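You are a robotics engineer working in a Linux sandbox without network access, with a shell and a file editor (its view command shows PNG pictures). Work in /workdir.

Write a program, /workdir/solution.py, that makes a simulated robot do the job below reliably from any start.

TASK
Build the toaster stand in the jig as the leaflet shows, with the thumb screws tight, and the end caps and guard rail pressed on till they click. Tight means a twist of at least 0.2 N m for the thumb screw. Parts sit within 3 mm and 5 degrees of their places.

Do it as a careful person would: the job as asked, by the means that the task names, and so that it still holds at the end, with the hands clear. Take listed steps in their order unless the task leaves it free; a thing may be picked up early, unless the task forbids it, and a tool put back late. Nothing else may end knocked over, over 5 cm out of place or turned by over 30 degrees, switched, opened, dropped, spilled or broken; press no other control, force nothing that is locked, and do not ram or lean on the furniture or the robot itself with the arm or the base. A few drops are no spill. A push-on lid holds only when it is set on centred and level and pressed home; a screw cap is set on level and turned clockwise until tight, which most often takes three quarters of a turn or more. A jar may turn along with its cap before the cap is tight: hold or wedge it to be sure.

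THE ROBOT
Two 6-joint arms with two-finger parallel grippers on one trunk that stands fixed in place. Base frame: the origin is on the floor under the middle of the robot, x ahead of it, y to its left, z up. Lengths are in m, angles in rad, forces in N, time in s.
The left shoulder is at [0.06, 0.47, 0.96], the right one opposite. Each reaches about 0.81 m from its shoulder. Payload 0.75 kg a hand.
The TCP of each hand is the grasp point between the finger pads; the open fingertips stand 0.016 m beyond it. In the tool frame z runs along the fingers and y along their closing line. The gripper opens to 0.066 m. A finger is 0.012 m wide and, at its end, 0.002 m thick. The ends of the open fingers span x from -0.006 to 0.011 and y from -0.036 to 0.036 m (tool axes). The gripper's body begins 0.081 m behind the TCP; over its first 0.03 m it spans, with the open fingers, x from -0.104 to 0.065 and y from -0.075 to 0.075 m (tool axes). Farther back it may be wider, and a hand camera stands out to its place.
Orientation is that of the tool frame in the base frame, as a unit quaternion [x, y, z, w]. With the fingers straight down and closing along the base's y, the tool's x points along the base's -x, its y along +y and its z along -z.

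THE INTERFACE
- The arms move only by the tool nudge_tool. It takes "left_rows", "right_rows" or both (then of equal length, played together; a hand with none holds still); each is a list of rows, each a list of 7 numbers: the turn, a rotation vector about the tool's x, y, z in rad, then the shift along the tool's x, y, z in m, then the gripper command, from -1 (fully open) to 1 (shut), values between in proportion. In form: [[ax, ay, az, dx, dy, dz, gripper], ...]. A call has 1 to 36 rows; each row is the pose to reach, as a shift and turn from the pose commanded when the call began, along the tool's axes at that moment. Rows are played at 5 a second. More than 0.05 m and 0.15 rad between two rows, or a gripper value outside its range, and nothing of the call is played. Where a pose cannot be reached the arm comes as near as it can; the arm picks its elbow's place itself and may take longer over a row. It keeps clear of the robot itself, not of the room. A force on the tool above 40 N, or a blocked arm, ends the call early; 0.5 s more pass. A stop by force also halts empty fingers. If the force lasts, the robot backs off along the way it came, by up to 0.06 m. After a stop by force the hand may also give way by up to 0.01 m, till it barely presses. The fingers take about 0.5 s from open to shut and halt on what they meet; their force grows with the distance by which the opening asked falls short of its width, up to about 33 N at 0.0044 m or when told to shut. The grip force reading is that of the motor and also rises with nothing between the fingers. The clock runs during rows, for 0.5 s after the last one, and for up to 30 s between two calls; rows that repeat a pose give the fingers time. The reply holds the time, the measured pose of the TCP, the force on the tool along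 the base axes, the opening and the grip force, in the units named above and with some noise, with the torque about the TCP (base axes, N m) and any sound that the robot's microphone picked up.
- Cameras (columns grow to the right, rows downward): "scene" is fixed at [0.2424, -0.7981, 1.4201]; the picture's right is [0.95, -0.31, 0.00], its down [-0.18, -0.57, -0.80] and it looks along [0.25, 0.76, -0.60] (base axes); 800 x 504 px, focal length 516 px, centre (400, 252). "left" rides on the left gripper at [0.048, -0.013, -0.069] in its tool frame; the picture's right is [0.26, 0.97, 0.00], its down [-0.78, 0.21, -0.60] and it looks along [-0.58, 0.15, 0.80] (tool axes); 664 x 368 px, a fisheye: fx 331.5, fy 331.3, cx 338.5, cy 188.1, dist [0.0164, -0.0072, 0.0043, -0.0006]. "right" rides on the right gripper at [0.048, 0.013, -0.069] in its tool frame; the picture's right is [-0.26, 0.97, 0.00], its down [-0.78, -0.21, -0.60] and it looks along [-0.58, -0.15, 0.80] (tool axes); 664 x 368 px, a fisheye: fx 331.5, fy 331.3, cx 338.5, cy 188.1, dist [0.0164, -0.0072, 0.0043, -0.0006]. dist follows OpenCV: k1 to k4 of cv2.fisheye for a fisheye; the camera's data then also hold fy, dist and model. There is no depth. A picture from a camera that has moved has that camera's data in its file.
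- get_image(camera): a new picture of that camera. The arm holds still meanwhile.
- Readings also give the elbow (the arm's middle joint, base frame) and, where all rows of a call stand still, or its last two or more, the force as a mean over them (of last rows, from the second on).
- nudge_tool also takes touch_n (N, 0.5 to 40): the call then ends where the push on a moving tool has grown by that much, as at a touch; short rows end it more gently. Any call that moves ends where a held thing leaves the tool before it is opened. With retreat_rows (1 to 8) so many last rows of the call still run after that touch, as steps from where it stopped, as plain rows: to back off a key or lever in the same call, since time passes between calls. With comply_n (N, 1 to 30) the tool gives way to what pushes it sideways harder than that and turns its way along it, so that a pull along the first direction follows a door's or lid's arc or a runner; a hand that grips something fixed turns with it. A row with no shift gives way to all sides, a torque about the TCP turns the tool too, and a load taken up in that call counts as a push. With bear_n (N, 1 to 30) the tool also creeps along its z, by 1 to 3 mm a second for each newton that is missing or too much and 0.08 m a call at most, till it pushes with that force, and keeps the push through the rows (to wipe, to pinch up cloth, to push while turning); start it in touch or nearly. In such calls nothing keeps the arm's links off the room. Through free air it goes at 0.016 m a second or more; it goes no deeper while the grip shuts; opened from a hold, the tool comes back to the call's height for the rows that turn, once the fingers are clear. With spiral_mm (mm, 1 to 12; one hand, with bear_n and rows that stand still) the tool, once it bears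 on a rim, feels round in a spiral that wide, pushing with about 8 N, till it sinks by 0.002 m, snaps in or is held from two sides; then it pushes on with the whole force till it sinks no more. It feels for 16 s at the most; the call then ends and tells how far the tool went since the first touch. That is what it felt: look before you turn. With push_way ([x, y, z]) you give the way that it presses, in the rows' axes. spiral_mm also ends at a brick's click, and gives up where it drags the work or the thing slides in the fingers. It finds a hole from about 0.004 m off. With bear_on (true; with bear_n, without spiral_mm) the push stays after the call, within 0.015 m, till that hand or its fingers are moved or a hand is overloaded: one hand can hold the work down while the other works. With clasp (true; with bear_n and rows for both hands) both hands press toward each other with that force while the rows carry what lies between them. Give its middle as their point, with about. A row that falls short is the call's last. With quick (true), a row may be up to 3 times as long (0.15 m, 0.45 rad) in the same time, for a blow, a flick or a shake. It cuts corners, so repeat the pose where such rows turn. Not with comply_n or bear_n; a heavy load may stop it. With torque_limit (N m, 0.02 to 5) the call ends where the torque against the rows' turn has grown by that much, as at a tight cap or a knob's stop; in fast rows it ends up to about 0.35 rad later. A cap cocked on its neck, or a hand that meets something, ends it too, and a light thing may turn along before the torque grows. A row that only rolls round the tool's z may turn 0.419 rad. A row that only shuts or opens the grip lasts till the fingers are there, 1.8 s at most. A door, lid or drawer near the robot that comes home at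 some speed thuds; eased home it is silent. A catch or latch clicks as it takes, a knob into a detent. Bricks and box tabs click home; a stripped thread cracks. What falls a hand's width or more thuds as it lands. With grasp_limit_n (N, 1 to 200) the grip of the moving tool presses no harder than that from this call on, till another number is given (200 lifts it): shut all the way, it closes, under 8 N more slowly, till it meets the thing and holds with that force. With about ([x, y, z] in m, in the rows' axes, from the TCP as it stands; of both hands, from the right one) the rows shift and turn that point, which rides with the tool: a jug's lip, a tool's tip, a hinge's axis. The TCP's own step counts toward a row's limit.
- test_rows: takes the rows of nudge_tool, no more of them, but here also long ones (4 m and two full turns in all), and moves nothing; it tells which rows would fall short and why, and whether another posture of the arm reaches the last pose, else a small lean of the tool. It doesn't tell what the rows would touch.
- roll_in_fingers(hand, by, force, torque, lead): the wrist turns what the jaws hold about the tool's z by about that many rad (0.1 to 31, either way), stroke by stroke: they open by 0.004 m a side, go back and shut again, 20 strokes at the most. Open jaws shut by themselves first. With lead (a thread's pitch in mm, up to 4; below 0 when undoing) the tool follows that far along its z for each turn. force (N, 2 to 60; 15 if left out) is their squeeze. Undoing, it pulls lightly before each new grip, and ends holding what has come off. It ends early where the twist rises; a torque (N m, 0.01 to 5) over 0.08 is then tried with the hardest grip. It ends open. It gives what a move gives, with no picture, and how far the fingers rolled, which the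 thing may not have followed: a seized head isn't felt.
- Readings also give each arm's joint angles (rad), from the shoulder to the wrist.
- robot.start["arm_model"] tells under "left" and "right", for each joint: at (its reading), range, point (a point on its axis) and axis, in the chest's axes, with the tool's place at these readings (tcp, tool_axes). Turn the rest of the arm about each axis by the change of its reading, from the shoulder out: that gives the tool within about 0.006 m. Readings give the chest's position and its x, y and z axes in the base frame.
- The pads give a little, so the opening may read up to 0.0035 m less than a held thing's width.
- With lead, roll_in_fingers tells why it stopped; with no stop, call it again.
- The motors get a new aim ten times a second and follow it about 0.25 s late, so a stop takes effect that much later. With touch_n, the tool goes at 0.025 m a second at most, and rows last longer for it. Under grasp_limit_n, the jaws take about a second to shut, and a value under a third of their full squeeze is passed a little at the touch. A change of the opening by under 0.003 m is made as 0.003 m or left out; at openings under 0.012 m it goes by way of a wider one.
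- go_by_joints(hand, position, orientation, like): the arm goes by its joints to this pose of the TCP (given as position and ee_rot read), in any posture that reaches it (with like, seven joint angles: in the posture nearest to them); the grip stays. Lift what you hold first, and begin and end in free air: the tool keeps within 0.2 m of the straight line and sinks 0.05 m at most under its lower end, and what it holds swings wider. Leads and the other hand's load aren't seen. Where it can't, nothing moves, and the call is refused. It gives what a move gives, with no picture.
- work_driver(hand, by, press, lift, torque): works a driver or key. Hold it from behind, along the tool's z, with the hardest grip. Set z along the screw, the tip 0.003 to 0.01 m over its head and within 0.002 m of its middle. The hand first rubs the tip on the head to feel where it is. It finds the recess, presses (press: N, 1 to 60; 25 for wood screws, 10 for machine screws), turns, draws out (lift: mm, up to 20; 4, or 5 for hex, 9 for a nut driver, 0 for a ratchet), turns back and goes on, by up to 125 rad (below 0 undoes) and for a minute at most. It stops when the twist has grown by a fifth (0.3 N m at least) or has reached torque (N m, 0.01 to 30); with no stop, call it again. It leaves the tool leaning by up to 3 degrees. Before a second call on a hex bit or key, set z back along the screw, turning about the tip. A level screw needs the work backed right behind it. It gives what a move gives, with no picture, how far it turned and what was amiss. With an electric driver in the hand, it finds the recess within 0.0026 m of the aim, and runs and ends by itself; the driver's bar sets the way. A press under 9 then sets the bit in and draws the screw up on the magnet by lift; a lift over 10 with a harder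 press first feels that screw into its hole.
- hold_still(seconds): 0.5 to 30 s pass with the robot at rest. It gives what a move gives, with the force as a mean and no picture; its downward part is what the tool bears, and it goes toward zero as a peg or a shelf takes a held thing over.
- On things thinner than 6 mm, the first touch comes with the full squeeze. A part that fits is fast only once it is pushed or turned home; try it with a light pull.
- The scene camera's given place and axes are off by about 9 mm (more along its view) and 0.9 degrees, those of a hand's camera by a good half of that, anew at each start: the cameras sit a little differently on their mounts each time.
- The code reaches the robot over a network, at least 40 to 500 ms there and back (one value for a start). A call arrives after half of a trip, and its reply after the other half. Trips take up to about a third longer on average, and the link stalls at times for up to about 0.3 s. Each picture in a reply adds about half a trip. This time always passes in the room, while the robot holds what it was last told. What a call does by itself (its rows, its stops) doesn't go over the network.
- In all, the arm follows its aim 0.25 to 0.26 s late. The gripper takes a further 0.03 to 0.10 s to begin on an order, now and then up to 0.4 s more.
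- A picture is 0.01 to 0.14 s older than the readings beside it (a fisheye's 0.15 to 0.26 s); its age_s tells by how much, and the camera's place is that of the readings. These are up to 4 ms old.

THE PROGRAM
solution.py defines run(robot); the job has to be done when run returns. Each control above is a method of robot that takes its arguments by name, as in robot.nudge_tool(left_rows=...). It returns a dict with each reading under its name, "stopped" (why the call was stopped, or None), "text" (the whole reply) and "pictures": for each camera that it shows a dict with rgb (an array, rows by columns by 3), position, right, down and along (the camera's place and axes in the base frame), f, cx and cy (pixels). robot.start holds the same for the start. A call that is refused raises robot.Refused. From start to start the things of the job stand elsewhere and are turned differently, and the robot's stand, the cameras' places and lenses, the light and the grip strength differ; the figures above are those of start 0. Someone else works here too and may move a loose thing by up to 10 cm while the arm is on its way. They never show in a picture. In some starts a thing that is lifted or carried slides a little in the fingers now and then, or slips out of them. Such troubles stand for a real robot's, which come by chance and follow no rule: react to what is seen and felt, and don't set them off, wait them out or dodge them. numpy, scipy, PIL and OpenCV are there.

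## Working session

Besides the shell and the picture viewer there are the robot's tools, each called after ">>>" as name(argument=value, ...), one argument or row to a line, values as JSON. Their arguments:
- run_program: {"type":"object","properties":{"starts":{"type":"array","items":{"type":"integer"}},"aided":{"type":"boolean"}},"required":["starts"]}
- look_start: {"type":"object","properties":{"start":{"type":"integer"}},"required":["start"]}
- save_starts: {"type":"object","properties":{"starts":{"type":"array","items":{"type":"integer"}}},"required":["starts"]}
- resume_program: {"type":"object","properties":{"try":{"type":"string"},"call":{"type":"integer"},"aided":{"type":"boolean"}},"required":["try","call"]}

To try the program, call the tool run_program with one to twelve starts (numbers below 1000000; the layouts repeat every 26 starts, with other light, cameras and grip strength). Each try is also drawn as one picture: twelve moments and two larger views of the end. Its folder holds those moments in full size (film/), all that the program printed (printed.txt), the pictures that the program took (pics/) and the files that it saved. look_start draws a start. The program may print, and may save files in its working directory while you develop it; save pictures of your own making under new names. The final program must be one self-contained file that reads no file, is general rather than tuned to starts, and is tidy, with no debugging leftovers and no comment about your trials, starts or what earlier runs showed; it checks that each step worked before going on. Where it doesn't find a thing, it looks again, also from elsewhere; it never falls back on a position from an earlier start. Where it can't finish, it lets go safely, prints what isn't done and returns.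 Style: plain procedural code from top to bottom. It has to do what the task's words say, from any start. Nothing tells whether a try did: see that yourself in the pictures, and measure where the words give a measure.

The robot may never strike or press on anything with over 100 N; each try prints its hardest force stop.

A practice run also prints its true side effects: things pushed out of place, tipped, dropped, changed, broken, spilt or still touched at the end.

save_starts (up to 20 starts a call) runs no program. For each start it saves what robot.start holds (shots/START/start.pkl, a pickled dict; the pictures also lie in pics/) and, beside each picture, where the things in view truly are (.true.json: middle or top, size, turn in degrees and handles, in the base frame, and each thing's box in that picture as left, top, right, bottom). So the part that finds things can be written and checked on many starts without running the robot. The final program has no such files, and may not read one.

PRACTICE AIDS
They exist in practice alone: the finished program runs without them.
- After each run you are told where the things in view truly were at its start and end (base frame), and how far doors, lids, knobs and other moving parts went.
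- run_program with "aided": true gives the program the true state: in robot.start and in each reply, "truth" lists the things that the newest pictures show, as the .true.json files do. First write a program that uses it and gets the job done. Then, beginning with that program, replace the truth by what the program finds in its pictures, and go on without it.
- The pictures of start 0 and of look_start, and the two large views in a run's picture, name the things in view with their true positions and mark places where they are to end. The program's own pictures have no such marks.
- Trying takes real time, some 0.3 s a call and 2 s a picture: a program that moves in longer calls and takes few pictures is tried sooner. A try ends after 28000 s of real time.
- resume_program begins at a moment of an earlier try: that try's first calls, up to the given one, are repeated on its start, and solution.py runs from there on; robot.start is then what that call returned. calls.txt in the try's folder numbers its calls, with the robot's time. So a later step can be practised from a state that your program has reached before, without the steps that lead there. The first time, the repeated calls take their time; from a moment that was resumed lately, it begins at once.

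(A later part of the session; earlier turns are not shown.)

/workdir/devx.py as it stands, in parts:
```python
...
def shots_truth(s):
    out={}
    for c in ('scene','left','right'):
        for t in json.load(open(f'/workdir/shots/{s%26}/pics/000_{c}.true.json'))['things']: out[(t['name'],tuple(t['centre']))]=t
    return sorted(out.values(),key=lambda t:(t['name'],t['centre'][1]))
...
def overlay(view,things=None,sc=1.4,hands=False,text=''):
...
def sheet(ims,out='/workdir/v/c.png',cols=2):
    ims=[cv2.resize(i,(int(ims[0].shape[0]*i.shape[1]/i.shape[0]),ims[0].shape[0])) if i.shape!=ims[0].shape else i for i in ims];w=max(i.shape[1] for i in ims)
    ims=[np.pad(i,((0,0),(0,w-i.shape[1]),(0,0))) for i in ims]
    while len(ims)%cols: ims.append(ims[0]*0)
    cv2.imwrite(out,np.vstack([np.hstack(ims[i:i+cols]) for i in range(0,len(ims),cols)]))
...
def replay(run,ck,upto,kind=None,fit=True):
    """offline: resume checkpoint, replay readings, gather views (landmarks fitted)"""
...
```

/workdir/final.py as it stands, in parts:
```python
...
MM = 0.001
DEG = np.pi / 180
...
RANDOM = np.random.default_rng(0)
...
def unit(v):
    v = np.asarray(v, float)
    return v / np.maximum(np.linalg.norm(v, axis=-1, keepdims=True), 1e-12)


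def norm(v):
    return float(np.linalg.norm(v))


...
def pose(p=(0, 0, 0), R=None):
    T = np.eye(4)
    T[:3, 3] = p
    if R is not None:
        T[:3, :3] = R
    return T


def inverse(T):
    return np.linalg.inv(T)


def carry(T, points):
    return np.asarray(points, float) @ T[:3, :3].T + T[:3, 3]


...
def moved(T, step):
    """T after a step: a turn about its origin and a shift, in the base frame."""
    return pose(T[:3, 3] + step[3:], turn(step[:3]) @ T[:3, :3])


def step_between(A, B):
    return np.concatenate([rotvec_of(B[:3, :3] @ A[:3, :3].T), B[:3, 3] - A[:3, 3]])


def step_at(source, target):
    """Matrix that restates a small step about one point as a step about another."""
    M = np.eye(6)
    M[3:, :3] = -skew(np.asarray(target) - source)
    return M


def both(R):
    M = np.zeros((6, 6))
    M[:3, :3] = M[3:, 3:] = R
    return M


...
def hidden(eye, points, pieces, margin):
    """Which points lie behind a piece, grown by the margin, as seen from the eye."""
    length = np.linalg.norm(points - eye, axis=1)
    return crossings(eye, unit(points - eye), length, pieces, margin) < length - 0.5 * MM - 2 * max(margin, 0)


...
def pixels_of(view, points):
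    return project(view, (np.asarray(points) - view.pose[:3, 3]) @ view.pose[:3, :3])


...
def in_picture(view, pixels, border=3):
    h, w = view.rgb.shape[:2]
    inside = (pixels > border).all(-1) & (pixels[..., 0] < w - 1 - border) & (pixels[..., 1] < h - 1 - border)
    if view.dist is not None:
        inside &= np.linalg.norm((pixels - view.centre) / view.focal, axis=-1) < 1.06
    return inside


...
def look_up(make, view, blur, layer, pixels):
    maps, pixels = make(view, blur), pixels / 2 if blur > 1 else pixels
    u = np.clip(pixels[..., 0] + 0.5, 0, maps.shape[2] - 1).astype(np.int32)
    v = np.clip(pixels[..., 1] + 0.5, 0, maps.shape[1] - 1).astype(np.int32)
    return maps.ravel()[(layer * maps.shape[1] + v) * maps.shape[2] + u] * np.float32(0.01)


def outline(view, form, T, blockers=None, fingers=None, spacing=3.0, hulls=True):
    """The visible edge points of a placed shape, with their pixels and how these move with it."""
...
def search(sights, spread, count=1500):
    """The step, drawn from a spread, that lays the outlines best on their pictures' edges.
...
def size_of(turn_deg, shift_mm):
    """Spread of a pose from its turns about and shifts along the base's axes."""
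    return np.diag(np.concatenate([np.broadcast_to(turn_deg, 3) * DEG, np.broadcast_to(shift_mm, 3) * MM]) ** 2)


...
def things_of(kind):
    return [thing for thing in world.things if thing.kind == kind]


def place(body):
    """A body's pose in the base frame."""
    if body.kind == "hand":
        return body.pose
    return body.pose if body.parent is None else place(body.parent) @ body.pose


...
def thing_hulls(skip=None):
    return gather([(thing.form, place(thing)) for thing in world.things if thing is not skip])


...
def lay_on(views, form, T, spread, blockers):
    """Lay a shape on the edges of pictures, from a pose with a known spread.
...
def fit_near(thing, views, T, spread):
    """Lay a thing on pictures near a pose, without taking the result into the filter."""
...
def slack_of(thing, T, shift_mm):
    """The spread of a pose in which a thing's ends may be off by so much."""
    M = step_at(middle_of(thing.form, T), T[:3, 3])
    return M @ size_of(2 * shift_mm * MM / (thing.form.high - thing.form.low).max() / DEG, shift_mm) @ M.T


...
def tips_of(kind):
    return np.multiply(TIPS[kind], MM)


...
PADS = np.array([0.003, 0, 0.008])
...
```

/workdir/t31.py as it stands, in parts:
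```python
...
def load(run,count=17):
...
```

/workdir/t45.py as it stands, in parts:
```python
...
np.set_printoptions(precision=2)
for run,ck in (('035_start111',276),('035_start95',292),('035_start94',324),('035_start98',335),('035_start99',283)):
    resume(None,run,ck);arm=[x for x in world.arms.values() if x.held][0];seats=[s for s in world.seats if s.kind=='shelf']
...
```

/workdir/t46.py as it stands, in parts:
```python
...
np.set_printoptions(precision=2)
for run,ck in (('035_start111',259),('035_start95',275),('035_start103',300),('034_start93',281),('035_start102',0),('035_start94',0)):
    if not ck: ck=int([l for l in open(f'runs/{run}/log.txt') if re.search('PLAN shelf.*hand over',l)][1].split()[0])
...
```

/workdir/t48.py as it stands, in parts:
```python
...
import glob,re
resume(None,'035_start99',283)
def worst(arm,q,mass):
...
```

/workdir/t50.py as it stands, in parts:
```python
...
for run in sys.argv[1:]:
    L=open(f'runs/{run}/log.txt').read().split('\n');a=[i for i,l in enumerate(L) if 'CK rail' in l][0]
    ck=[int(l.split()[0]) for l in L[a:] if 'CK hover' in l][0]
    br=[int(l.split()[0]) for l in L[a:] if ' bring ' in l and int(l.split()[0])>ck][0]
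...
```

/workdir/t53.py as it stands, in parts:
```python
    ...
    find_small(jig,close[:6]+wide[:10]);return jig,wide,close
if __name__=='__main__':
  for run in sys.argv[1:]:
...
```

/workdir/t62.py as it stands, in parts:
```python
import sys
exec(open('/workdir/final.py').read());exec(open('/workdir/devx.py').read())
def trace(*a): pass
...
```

```bash
cd /workdir; cat > t63.py <<'E'
# offline: fine rail search.  RUN ck a b
import sys
exec(open('/workdir/final.py').read());exec(open('/workdir/devx.py').read())
def trace(*a): pass
def rail_slip(thing,T,k):
    roll=step_at(carry(thing.parent.pose,PADS),T[:3,3])@np.append(T[:3,0],np.zeros(3))
    tool = place(thing.parent)
    M = step_at(carry(tool, PADS), T[:3, 3]) @ both(tool[:3, :3])
    return k*k*(M@size_of((1.2,3.5,1.2),(2.5,0.8,2.5))@M.T+np.outer(roll,roll)*(5*DEG)**2)
def fine(sights,spread,count):
    values, vectors = np.linalg.eigh(spread);root = vectors * np.sqrt(np.maximum(values, 0))
    steps=RANDOM.normal(size=(count,6))@root.T
    def score(steps,blur):
        out=0
        for view,line in sights:
            layer = np.round(np.arctan2(line.normal[:, 1], line.normal[:, 0]) / (np.pi / 8)).astype(int) % 8
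            px=line.pixels.astype(np.float32)+np.tensordot(steps.astype(np.float32),line.motion.astype(np.float32),(1,2))
            out=out+look_up(edge_maps,view,blur,layer,px).sum(1)
        return out
    s=np.concatenate([score(p,2) for p in np.array_split(steps,count//2000)])
    return steps[np.argsort(-s)]
def case(run,ck,a,b,show=False):
    V=replay(run,ck,b,'rail');V={i:v for i,v in V.items() if i>=a}
    th=things_of('rail')[0];T=place(th);views=list(V.values());others=[v for v in views if v.camera!=th.parent.name]
    for rep in range(2):
        t=time.process_time()
        sights=[(v,outline(v,th.form,T,thing_hulls(),v.hulls,8)) for v in others];sights=[s for s in sights if len(s[1].index)]
        steps=fine(sights,rail_slip(th,T,1),30000);t1=time.process_time()-t
        fits=[fit_near(th,views,moved(T,s),rail_slip(th,T,.2)) for s in steps[:6]]
        best=max(fits,key=lambda e:e.merit)
        print(run,a,'pts',sum(len(l.index) for _,l in sights),'fits',np.round([e.fit for e in fits],2),best.count,np.round(step_between(T,best.pose)*np.repeat([1/DEG,1/MM],3),1),'tips',np.round((carry(best.pose,tips_of('rail'))-carry(T,tips_of('rail')))/MM,1).ravel(),'%.1f %.1f s'%(t1,time.process_time()-t))
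    if show:
        th.pose=inverse(place(th.parent))@best.pose;ims=[]
        for i,v in V.items():
            f=lay_on([v],th.form,best.pose,slack_of(th,best.pose,.4),thing_hulls(th))
            im=overlay(v,[th,things_of('shelf')[0]],sc=4)
            for tip in carry(best.pose,tips_of('rail')):
                u=pixels_of(v,tip+.012*Z)
                if in_picture(v,u) and v.camera!=th.parent.name:
                    m=np.clip(u*4,(170,170),(664*4-170,368*4-170)).astype(int);c=im[m[1]-170:m[1]+170,m[0]-170:m[0]+170].copy();cv2.putText(c,'%d y%+d f%.2f'%(i,np.sign(tip[1]-best.pose[1,3]),f[2]),(5,20),0,.6,(255,0,255),2);ims.append(c)
        sheet(ims[:15],cols=5)
if __name__=='__main__': case(sys.argv[1],*map(int,sys.argv[2:5]),True)
E
python t63.py 038_start122 920 951 963; python t63.py 038_start122 920 921 937
```

```text
038_start122 951 pts 249 fits [0.59 0.6  0.6  0.59 0.59 0.61] 605.0 [ 1.9 -4.4  0.4  7.1  3.2 -2.7] tips [ 6.4  3.2  1.   7.8  3.1 -6.5] 0.2 0.4 s
038_start122 951 pts 249 fits [0.6  0.61 0.61 0.58 0.59 0.61] 599.0 [ 2.  -5.4  0.8  6.9  3.  -2.7] tips [ 5.5  3.1  1.1  8.2  2.9 -6.5] 0.0 0.3 s
038_start122 921 pts 311 fits [0.74 0.74 0.73 0.75 0.74 0.76] 703.0 [-0.7 -3.3  2.3 -0.   2.1  0.3] tips [-4.1  2.  -1.   4.   2.2  1.5] 0.2 0.5 s
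038_start122 921 pts 311 fits [0.78 0.75 0.73 0.76 0.72 0.75] 695.0 [ 0.6 -3.7  2.6 -0.1  3.   1.8] tips [-4.6  2.9  2.6  4.5  3.1  0.9] 0.1 0.3 s
```

View /workdir/v/c.png

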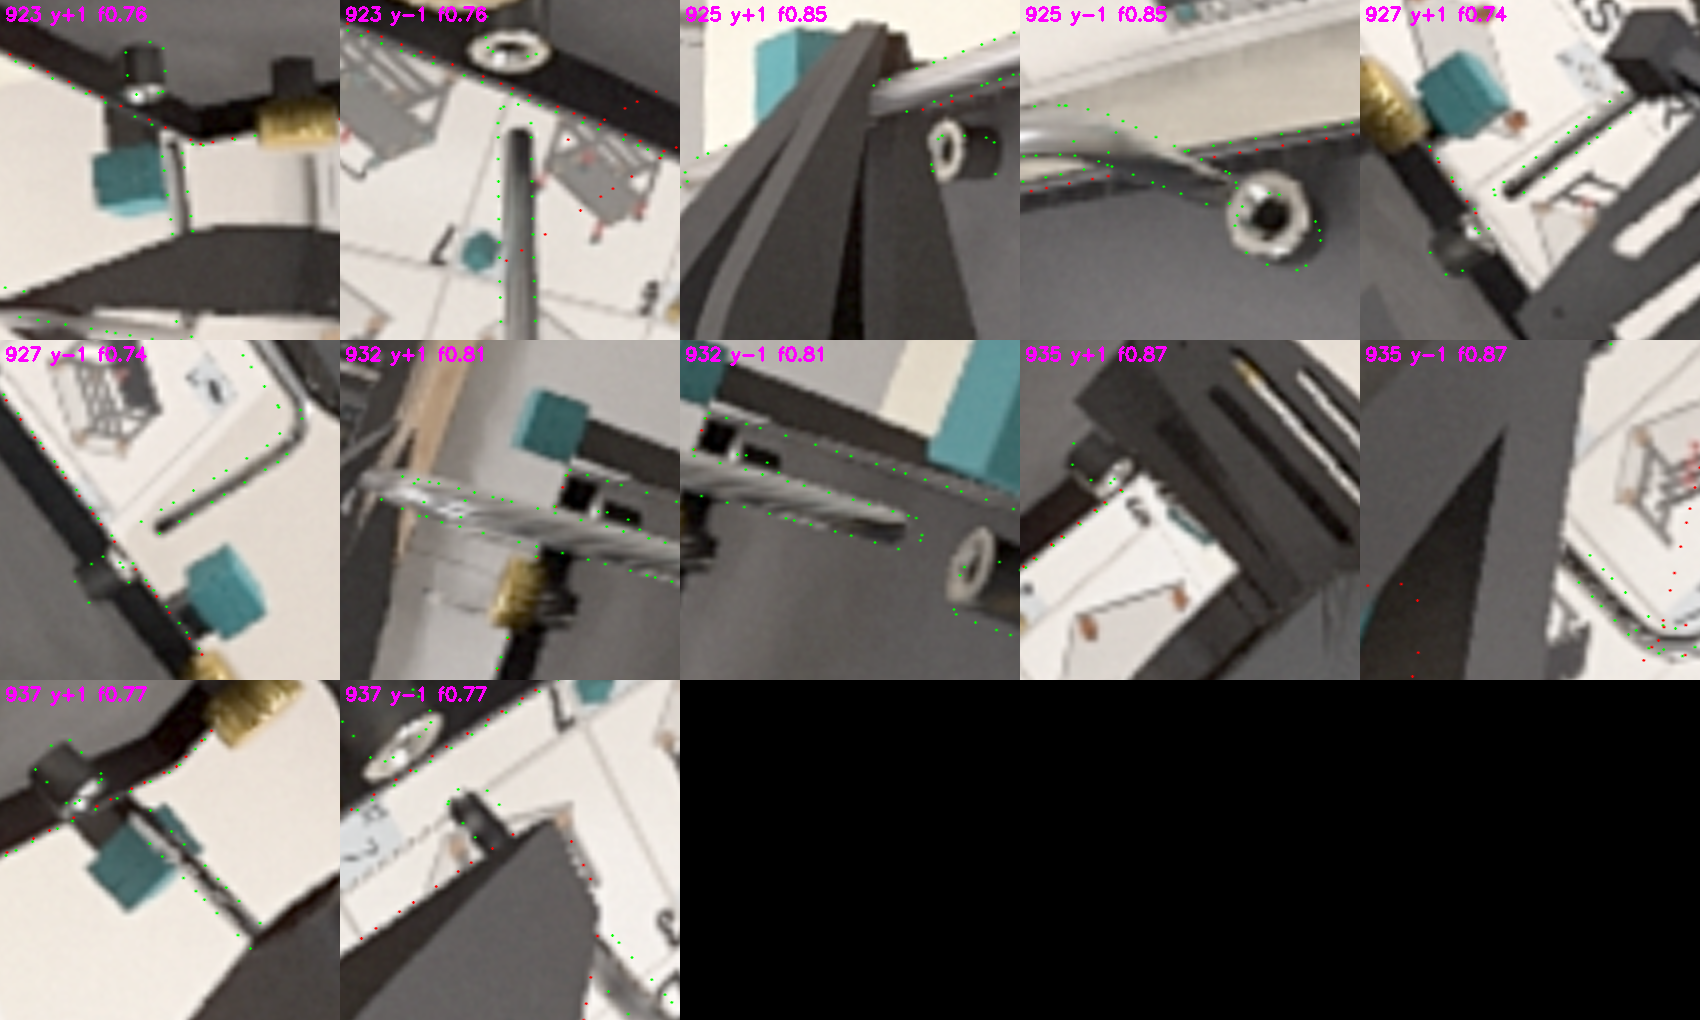

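```bash
cd /workdir; python - <<'E'
exec(open('/workdir/final.py').read());exec(open('/workdir/devx.py').read())
seen=set()
for t in shots_truth(18):
    if t['name'] not in seen: seen.add(t['name']);print({k:v for k,v in t.items() if k!='box'})
E
sed -n '/^def rod/,/^def gather/p' src/a_base.py
```

```text
{'name': 'assembly jig', 'centre': [0.553, -0.04, 0.764], 'size': [0.34, 0.25, 0.048], 'yaw': -90.0, 'tilt': 0, 'foot_top_z': [0.74, 0.788]}
{'name': 'cross brace', 'centre': [0.5, -0.366, 0.764], 'size': [0.258, 0.015, 0.015], 'yaw': -178.0, 'tilt': 0, 'foot_top_z': [0.757, 0.772]}
{'name': 'end cap', 'centre': [0.305, -0.069, 0.758], 'size': [0.022, 0.022, 0.018], 'yaw': -93.0, 'tilt': 0, 'foot_top_z': [0.749, 0.767]}
{'name': 'guard rail', 'centre': [0.496, 0.408, 0.781], 'size': [0.208, 0.006, 0.064], 'yaw': -3.0, 'tilt': 0, 'foot_top_z': [0.749, 0.813]}
{'name': 'side frame', 'centre': [0.468, -0.475, 0.851], 'size': [0.034, 0.22, 0.205], 'yaw': 90.0, 'tilt': 0, 'foot_top_z': [0.749, 0.954]}
{'name': 'steel shelf', 'centre': [0.487, 0.265, 0.77], 'size': [0.336, 0.197, 0.018], 'yaw': -3.0, 'tilt': 0, 'foot_top_z': [0.761, 0.779]}
{'name': 'thumb screw', 'centre': [0.313, 0.07, 0.77], 'size': [0.026, 0.026, 0.039], 'yaw': -93.0, 'tilt': 0, 'foot_top_z': [0.751, 0.79]}
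{'name': 'utensil hook', 'centre': [0.347, -0.176, 0.754], 'size': [0.014, 0.038, 0.057], 'yaw': 82.0, 'tilt': 83, 'foot_top_z': [0.744, 0.765]}
def rod(a, b, radius, tone, end_radius=None, n=20):
    axis = np.subtract(b, a)
    piece = loft(circle(a, radius, axis, n), circle(b, end_radius or radius, axis, n), tone)
    piece.rounding, piece.smooth = radius * MM if norm(axis[:2]) == 0 else 0.0, tone != "brass"
    return piece


def mark(outline, normal=Z, closed=True):
    """Outline drawn on a face, such as the rim of a hole."""
    c = np.asarray(outline, float) * MM
    lines = [(a, b, normal, normal) for a, b in zip(c, np.roll(c, -1, 0) if closed else c[1:])]
    return Record(corners=c, planes=None, lines=lines, tone="mark", smooth=False)


TONES = ("mark", "dark", "orange", "teal", "brass", "white", "steel", "wood", "plain")
TONE_WEIGHTS = np.array([0, 0.7, 4, 2, 1, 0.5, 0, 0.7, 0])


def scattered(points, count):
    """Some of the points, as far from each other as can be."""
    chosen, gaps = [], np.linalg.norm(points - points.mean(0), axis=1)
    for _ in range(count):
        chosen.append(points[gaps.argmax()])
        gaps = np.minimum(gaps if len(chosen) > 1 else 9, np.linalg.norm(points - chosen[-1], axis=1))
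    return np.array(chosen, np.float32)


def shape(pieces, pitch=1.0):
    """Points along the edges of the pieces, and the planes that bound them."""
    solids = [p for p in pieces if p.planes is not None]
    rows = []
    for piece in pieces:
        own = []
        for a, b, left, right in piece.lines if piece.tone != "plain" else []:
            n = max(1, int(norm(b - a) / (pitch * MM) + 0.4))
            at = a + (np.arange(n)[:, None] + 0.5) / n * (b - a)
            rest = [*unit(b - a), *left, *right, norm(b - a) / n, TONES.index(piece.tone),
                    piece.smooth or 0.8 < left @ right < 0.999]
            own.append(np.hstack([at, np.tile(rest, (n, 1))]))
        if own:
            own = np.vstack(own)
            for other in solids:
                if other is not piece and piece.planes is not None:
                    inside = (own[:, :3] @ other.planes[:, :3].T < other.planes[:, 3] - 0.02 * MM).all(1)
                    own = own[~inside]
            rows.append(own)
    rows = np.vstack(rows) if rows else np.zeros((0, 15))
    planes = np.zeros((len(solids), 12, 4))
    for i, piece in enumerate(solids):
        sides = len(piece.planes) - 2
        kept = [0, 1] + [2 + k * sides // 10 for k in range(10)]
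        planes[i] = piece.planes[kept]
    middles = np.array([p.corners.mean(0) for p in solids])
    radii = np.array([np.linalg.norm(p.corners - m, axis=1).max() for p, m in zip(solids, middles)])
    corners = np.vstack([p.corners for p in pieces])
    boxes = np.array([[*(p.corners.min(0) + p.corners.max(0)) / 2, *np.ptp(p.corners, axis=0) / 2, p.rounding] for p in solids])
    centre = np.average(boxes[:, :3], 0, boxes[:, 3:6].prod(1)) if solids else None
    return Record(points=rows[:, :3], tangents=rows[:, 3:6], left=rows[:, 6:9], right=rows[:, 9:12],
                  pitch=rows[:, 12], tone=rows[:, 13].astype(int), smooth=rows[:, 14] > 0,
                  rank=(np.arange(len(rows)) * 0.618034) % 1, planes=planes, middles=middles, radii=radii, centre=centre,
                  corners=corners, boxes=boxes.astype(np.float32), low=corners.min(0), high=corners.max(0),
                  balls=np.pad(scattered(rows[:, :3], 100), ((0, 0), (0, 1))) if len(rows) else None)


def middle_of(form, T):
    return carry(T, (form.low + form.high) / 2)


def placed_planes(form, T):
    normals = form.planes[..., :3] @ T[:3, :3].T
    return np.concatenate([normals, form.planes[..., 3:] + (normals @ T[:3, 3])[..., None]], -1)


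def gather(placed):
```

```bash
cd /workdir; cat > t64.py <<'E'
# gather rail gauge views from many runs -> v/rail_views.pkl
import sys,re,glob
exec(open('/workdir/final.py').read());exec(open('/workdir/devx.py').read())
def trace(*a): pass
out=[]
for run in ['038_start122','038_start124','038_start127','038_start120','038_start114','035_start96','035_start101','035_start99','035_start100','035_start102','035_start94','035_start98']:
    L=open(f'runs/{run}/log.txt').read().split('\n');k=[i for i,l in enumerate(L) if 'PLAN rail' in l and 'guard' in l]
    h=next(i for i in range(k[0],len(L)) if 'CK hover' in L[i]);ck=int(L[h].split()[0])
    e=next((i for i in range(h,len(L)) if ' bring ' in L[i]),len(L)-2);b=int(L[e].split()[0])-1
    V=replay(run,ck,b,'rail');th=things_of('rail')[0];arm=th.parent
    out.append(dict(run=run,views=V,T=place(th),tool=arm.pose,hand=arm.name,blockers=thing_hulls(th),shelf=place(things_of('shelf')[0]),ck=ck,b=b));print(run,ck,b,len(V),flush=True)
pickle.dump(out,open('v/rail_views.pkl','wb'))
E
python t64.py; cat > t65.py <<'E'
exec(open('/workdir/final.py').read());exec(open('/workdir/devx.py').read())
D=pickle.load(open('v/rail_views.pkl','rb'));c=[]
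for d in D:
    for i,v in d['views'].items():
        if v.camera==d['hand']: continue
        for tip in carry(d['T'],tips_of('rail')):
            p=tip+.008*Z;u=pixels_of(v,p);w=p-v.pose[:3,3]
            if in_picture(v,u,25) and not hidden(v.pose[:3,3],p[None],v.hulls,2*MM)[0] and abs(unit(w)[2])<.75: c.append((norm(w),d['run'][9:],i,v,u))
c.sort(key=lambda x:x[0]);ims=[]
for dist,r,i,v,u in c[:15]:
    s=8*dist/.11;M=np.array([[s,0,170-s*u[0]],[0,s,170-s*u[1]]]);im=cv2.warpAffine((255*(v.rgb[:,:,::-1]/255.)**.7).astype(np.uint8),M*[[.6,.6,1],[.6,.6,1]]+[[0,0,.4*s*u[0]],[0,0,.4*s*u[1]]],(340,340),flags=cv2.INTER_CUBIC)
    cv2.putText(im,'%s %d %.0fmm'%(r,i,dist*1000),(5,20),0,.6,(255,0,255),2);k=.6*s*331/dist*.006;cv2.line(im,(10,330),(10+int(k),330),(0,0,255),3);ims.append(im)
sheet(ims,cols=5)
E
python t65.py
```

```text
038_start122 920 937 7
038_start124 1055 1072 6
038_start127 1042 1061 8
038_start120 1304 1323 8
038_start114 1226 1246 8
035_start96 1089 1097 4
035_start101 932 940 4
035_start99 1014 1021 4
035_start100 1088 1097 4
035_start102 1044 1052 4
035_start94 963 972 4
035_start98 1067 1075 4
```

View /workdir/v/c.png

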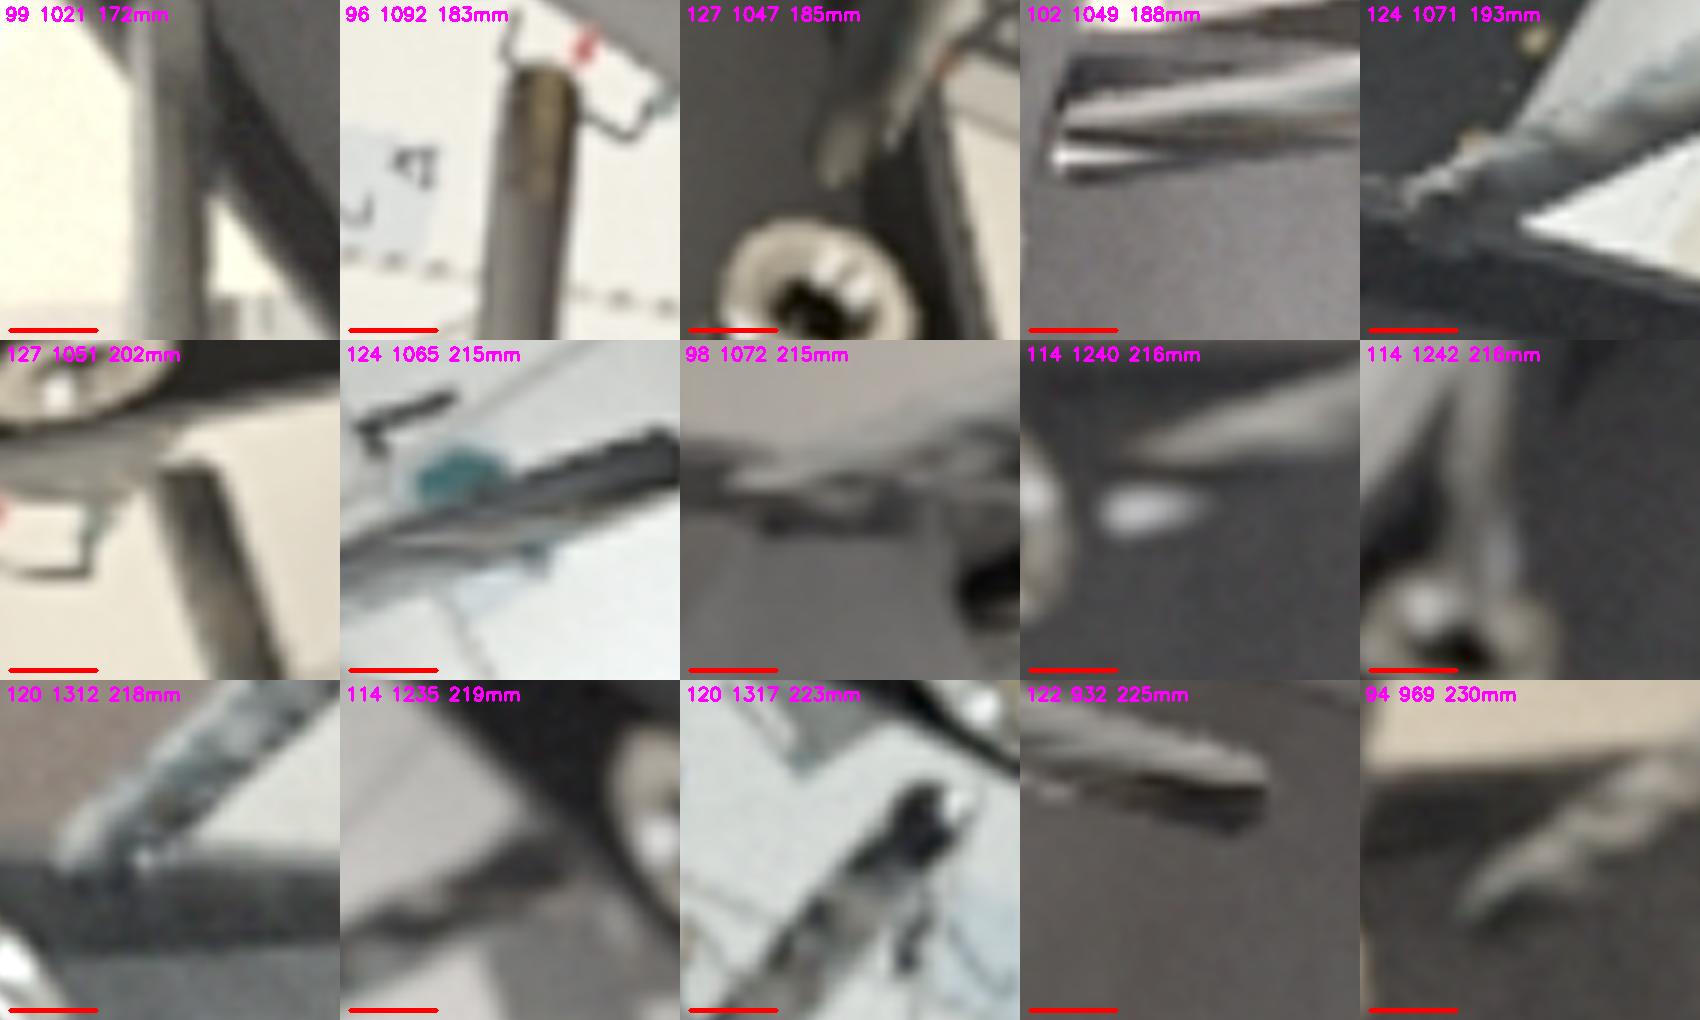

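```bash
cd /workdir; ls; wc -l src/*.py; df -h /workdir | tail -1
```

```text
L.sh
__pycache__
ba0.py
ba1.pkl
ba1.py
ba2.py
build.py
chk.py
clean.py
dev.py
devx.py
e1.py
e2.py
e3.py
e4.py
e5.py
e6.py
fake.py
final.py
fing.pkl
fing.py
fing2.py
geom.py
kin1.py
kin2.py
lg.py
mkfull.sh
pics
runs
sheet.py
shots
solution.py
src
src_bak1
src_bak2
src_bak3
src_bak4
src_bak5
src_bak6
src_bak7
src_bak8
src_bak9
start0
sub.py
t1.py
t10.py
t11.py
t12.py
t13.py
t14.py
t15.py
t16.py
t17.py
t18.py
t19.py
t2.py
t20.py
t21.py
t3.py
t30.py
t31.py
t32.py
t33.py
t34.py
t35.py
t36.py
t37.py
t38.py
t39.py
t4.py
t40.py
t41.py
t42.py
t43.py
t44.py
t45.py
t46.py
t47.py
t48.py
t49.py
t5.py
t50.py
t51.py
t52.py
t53.py
t54.py
t55.py
t56.py
t57.py
t6.py
t60.py
t61.py
t62.py
t63.py
t64.py
t65.py
t7.py
t8.py
t9.py
tr.py
v
   254 src/a_base.py
   133 src/b_forms.py
   253 src/c_vision.py
   125 src/d_arms.py
   355 src/e_world.py
   218 src/f_plan.py
   156 src/g_move.py
   118 src/h_look.py
   319 src/i_find.py
   378 src/j_grasp.py
    93 src/k_seats.py
   537 src/l_hands.py
   172 src/m_fasten.py
   324 src/z_job.py
  3435 total
/dev/vda        252G  8.9G   73G  11% /
```

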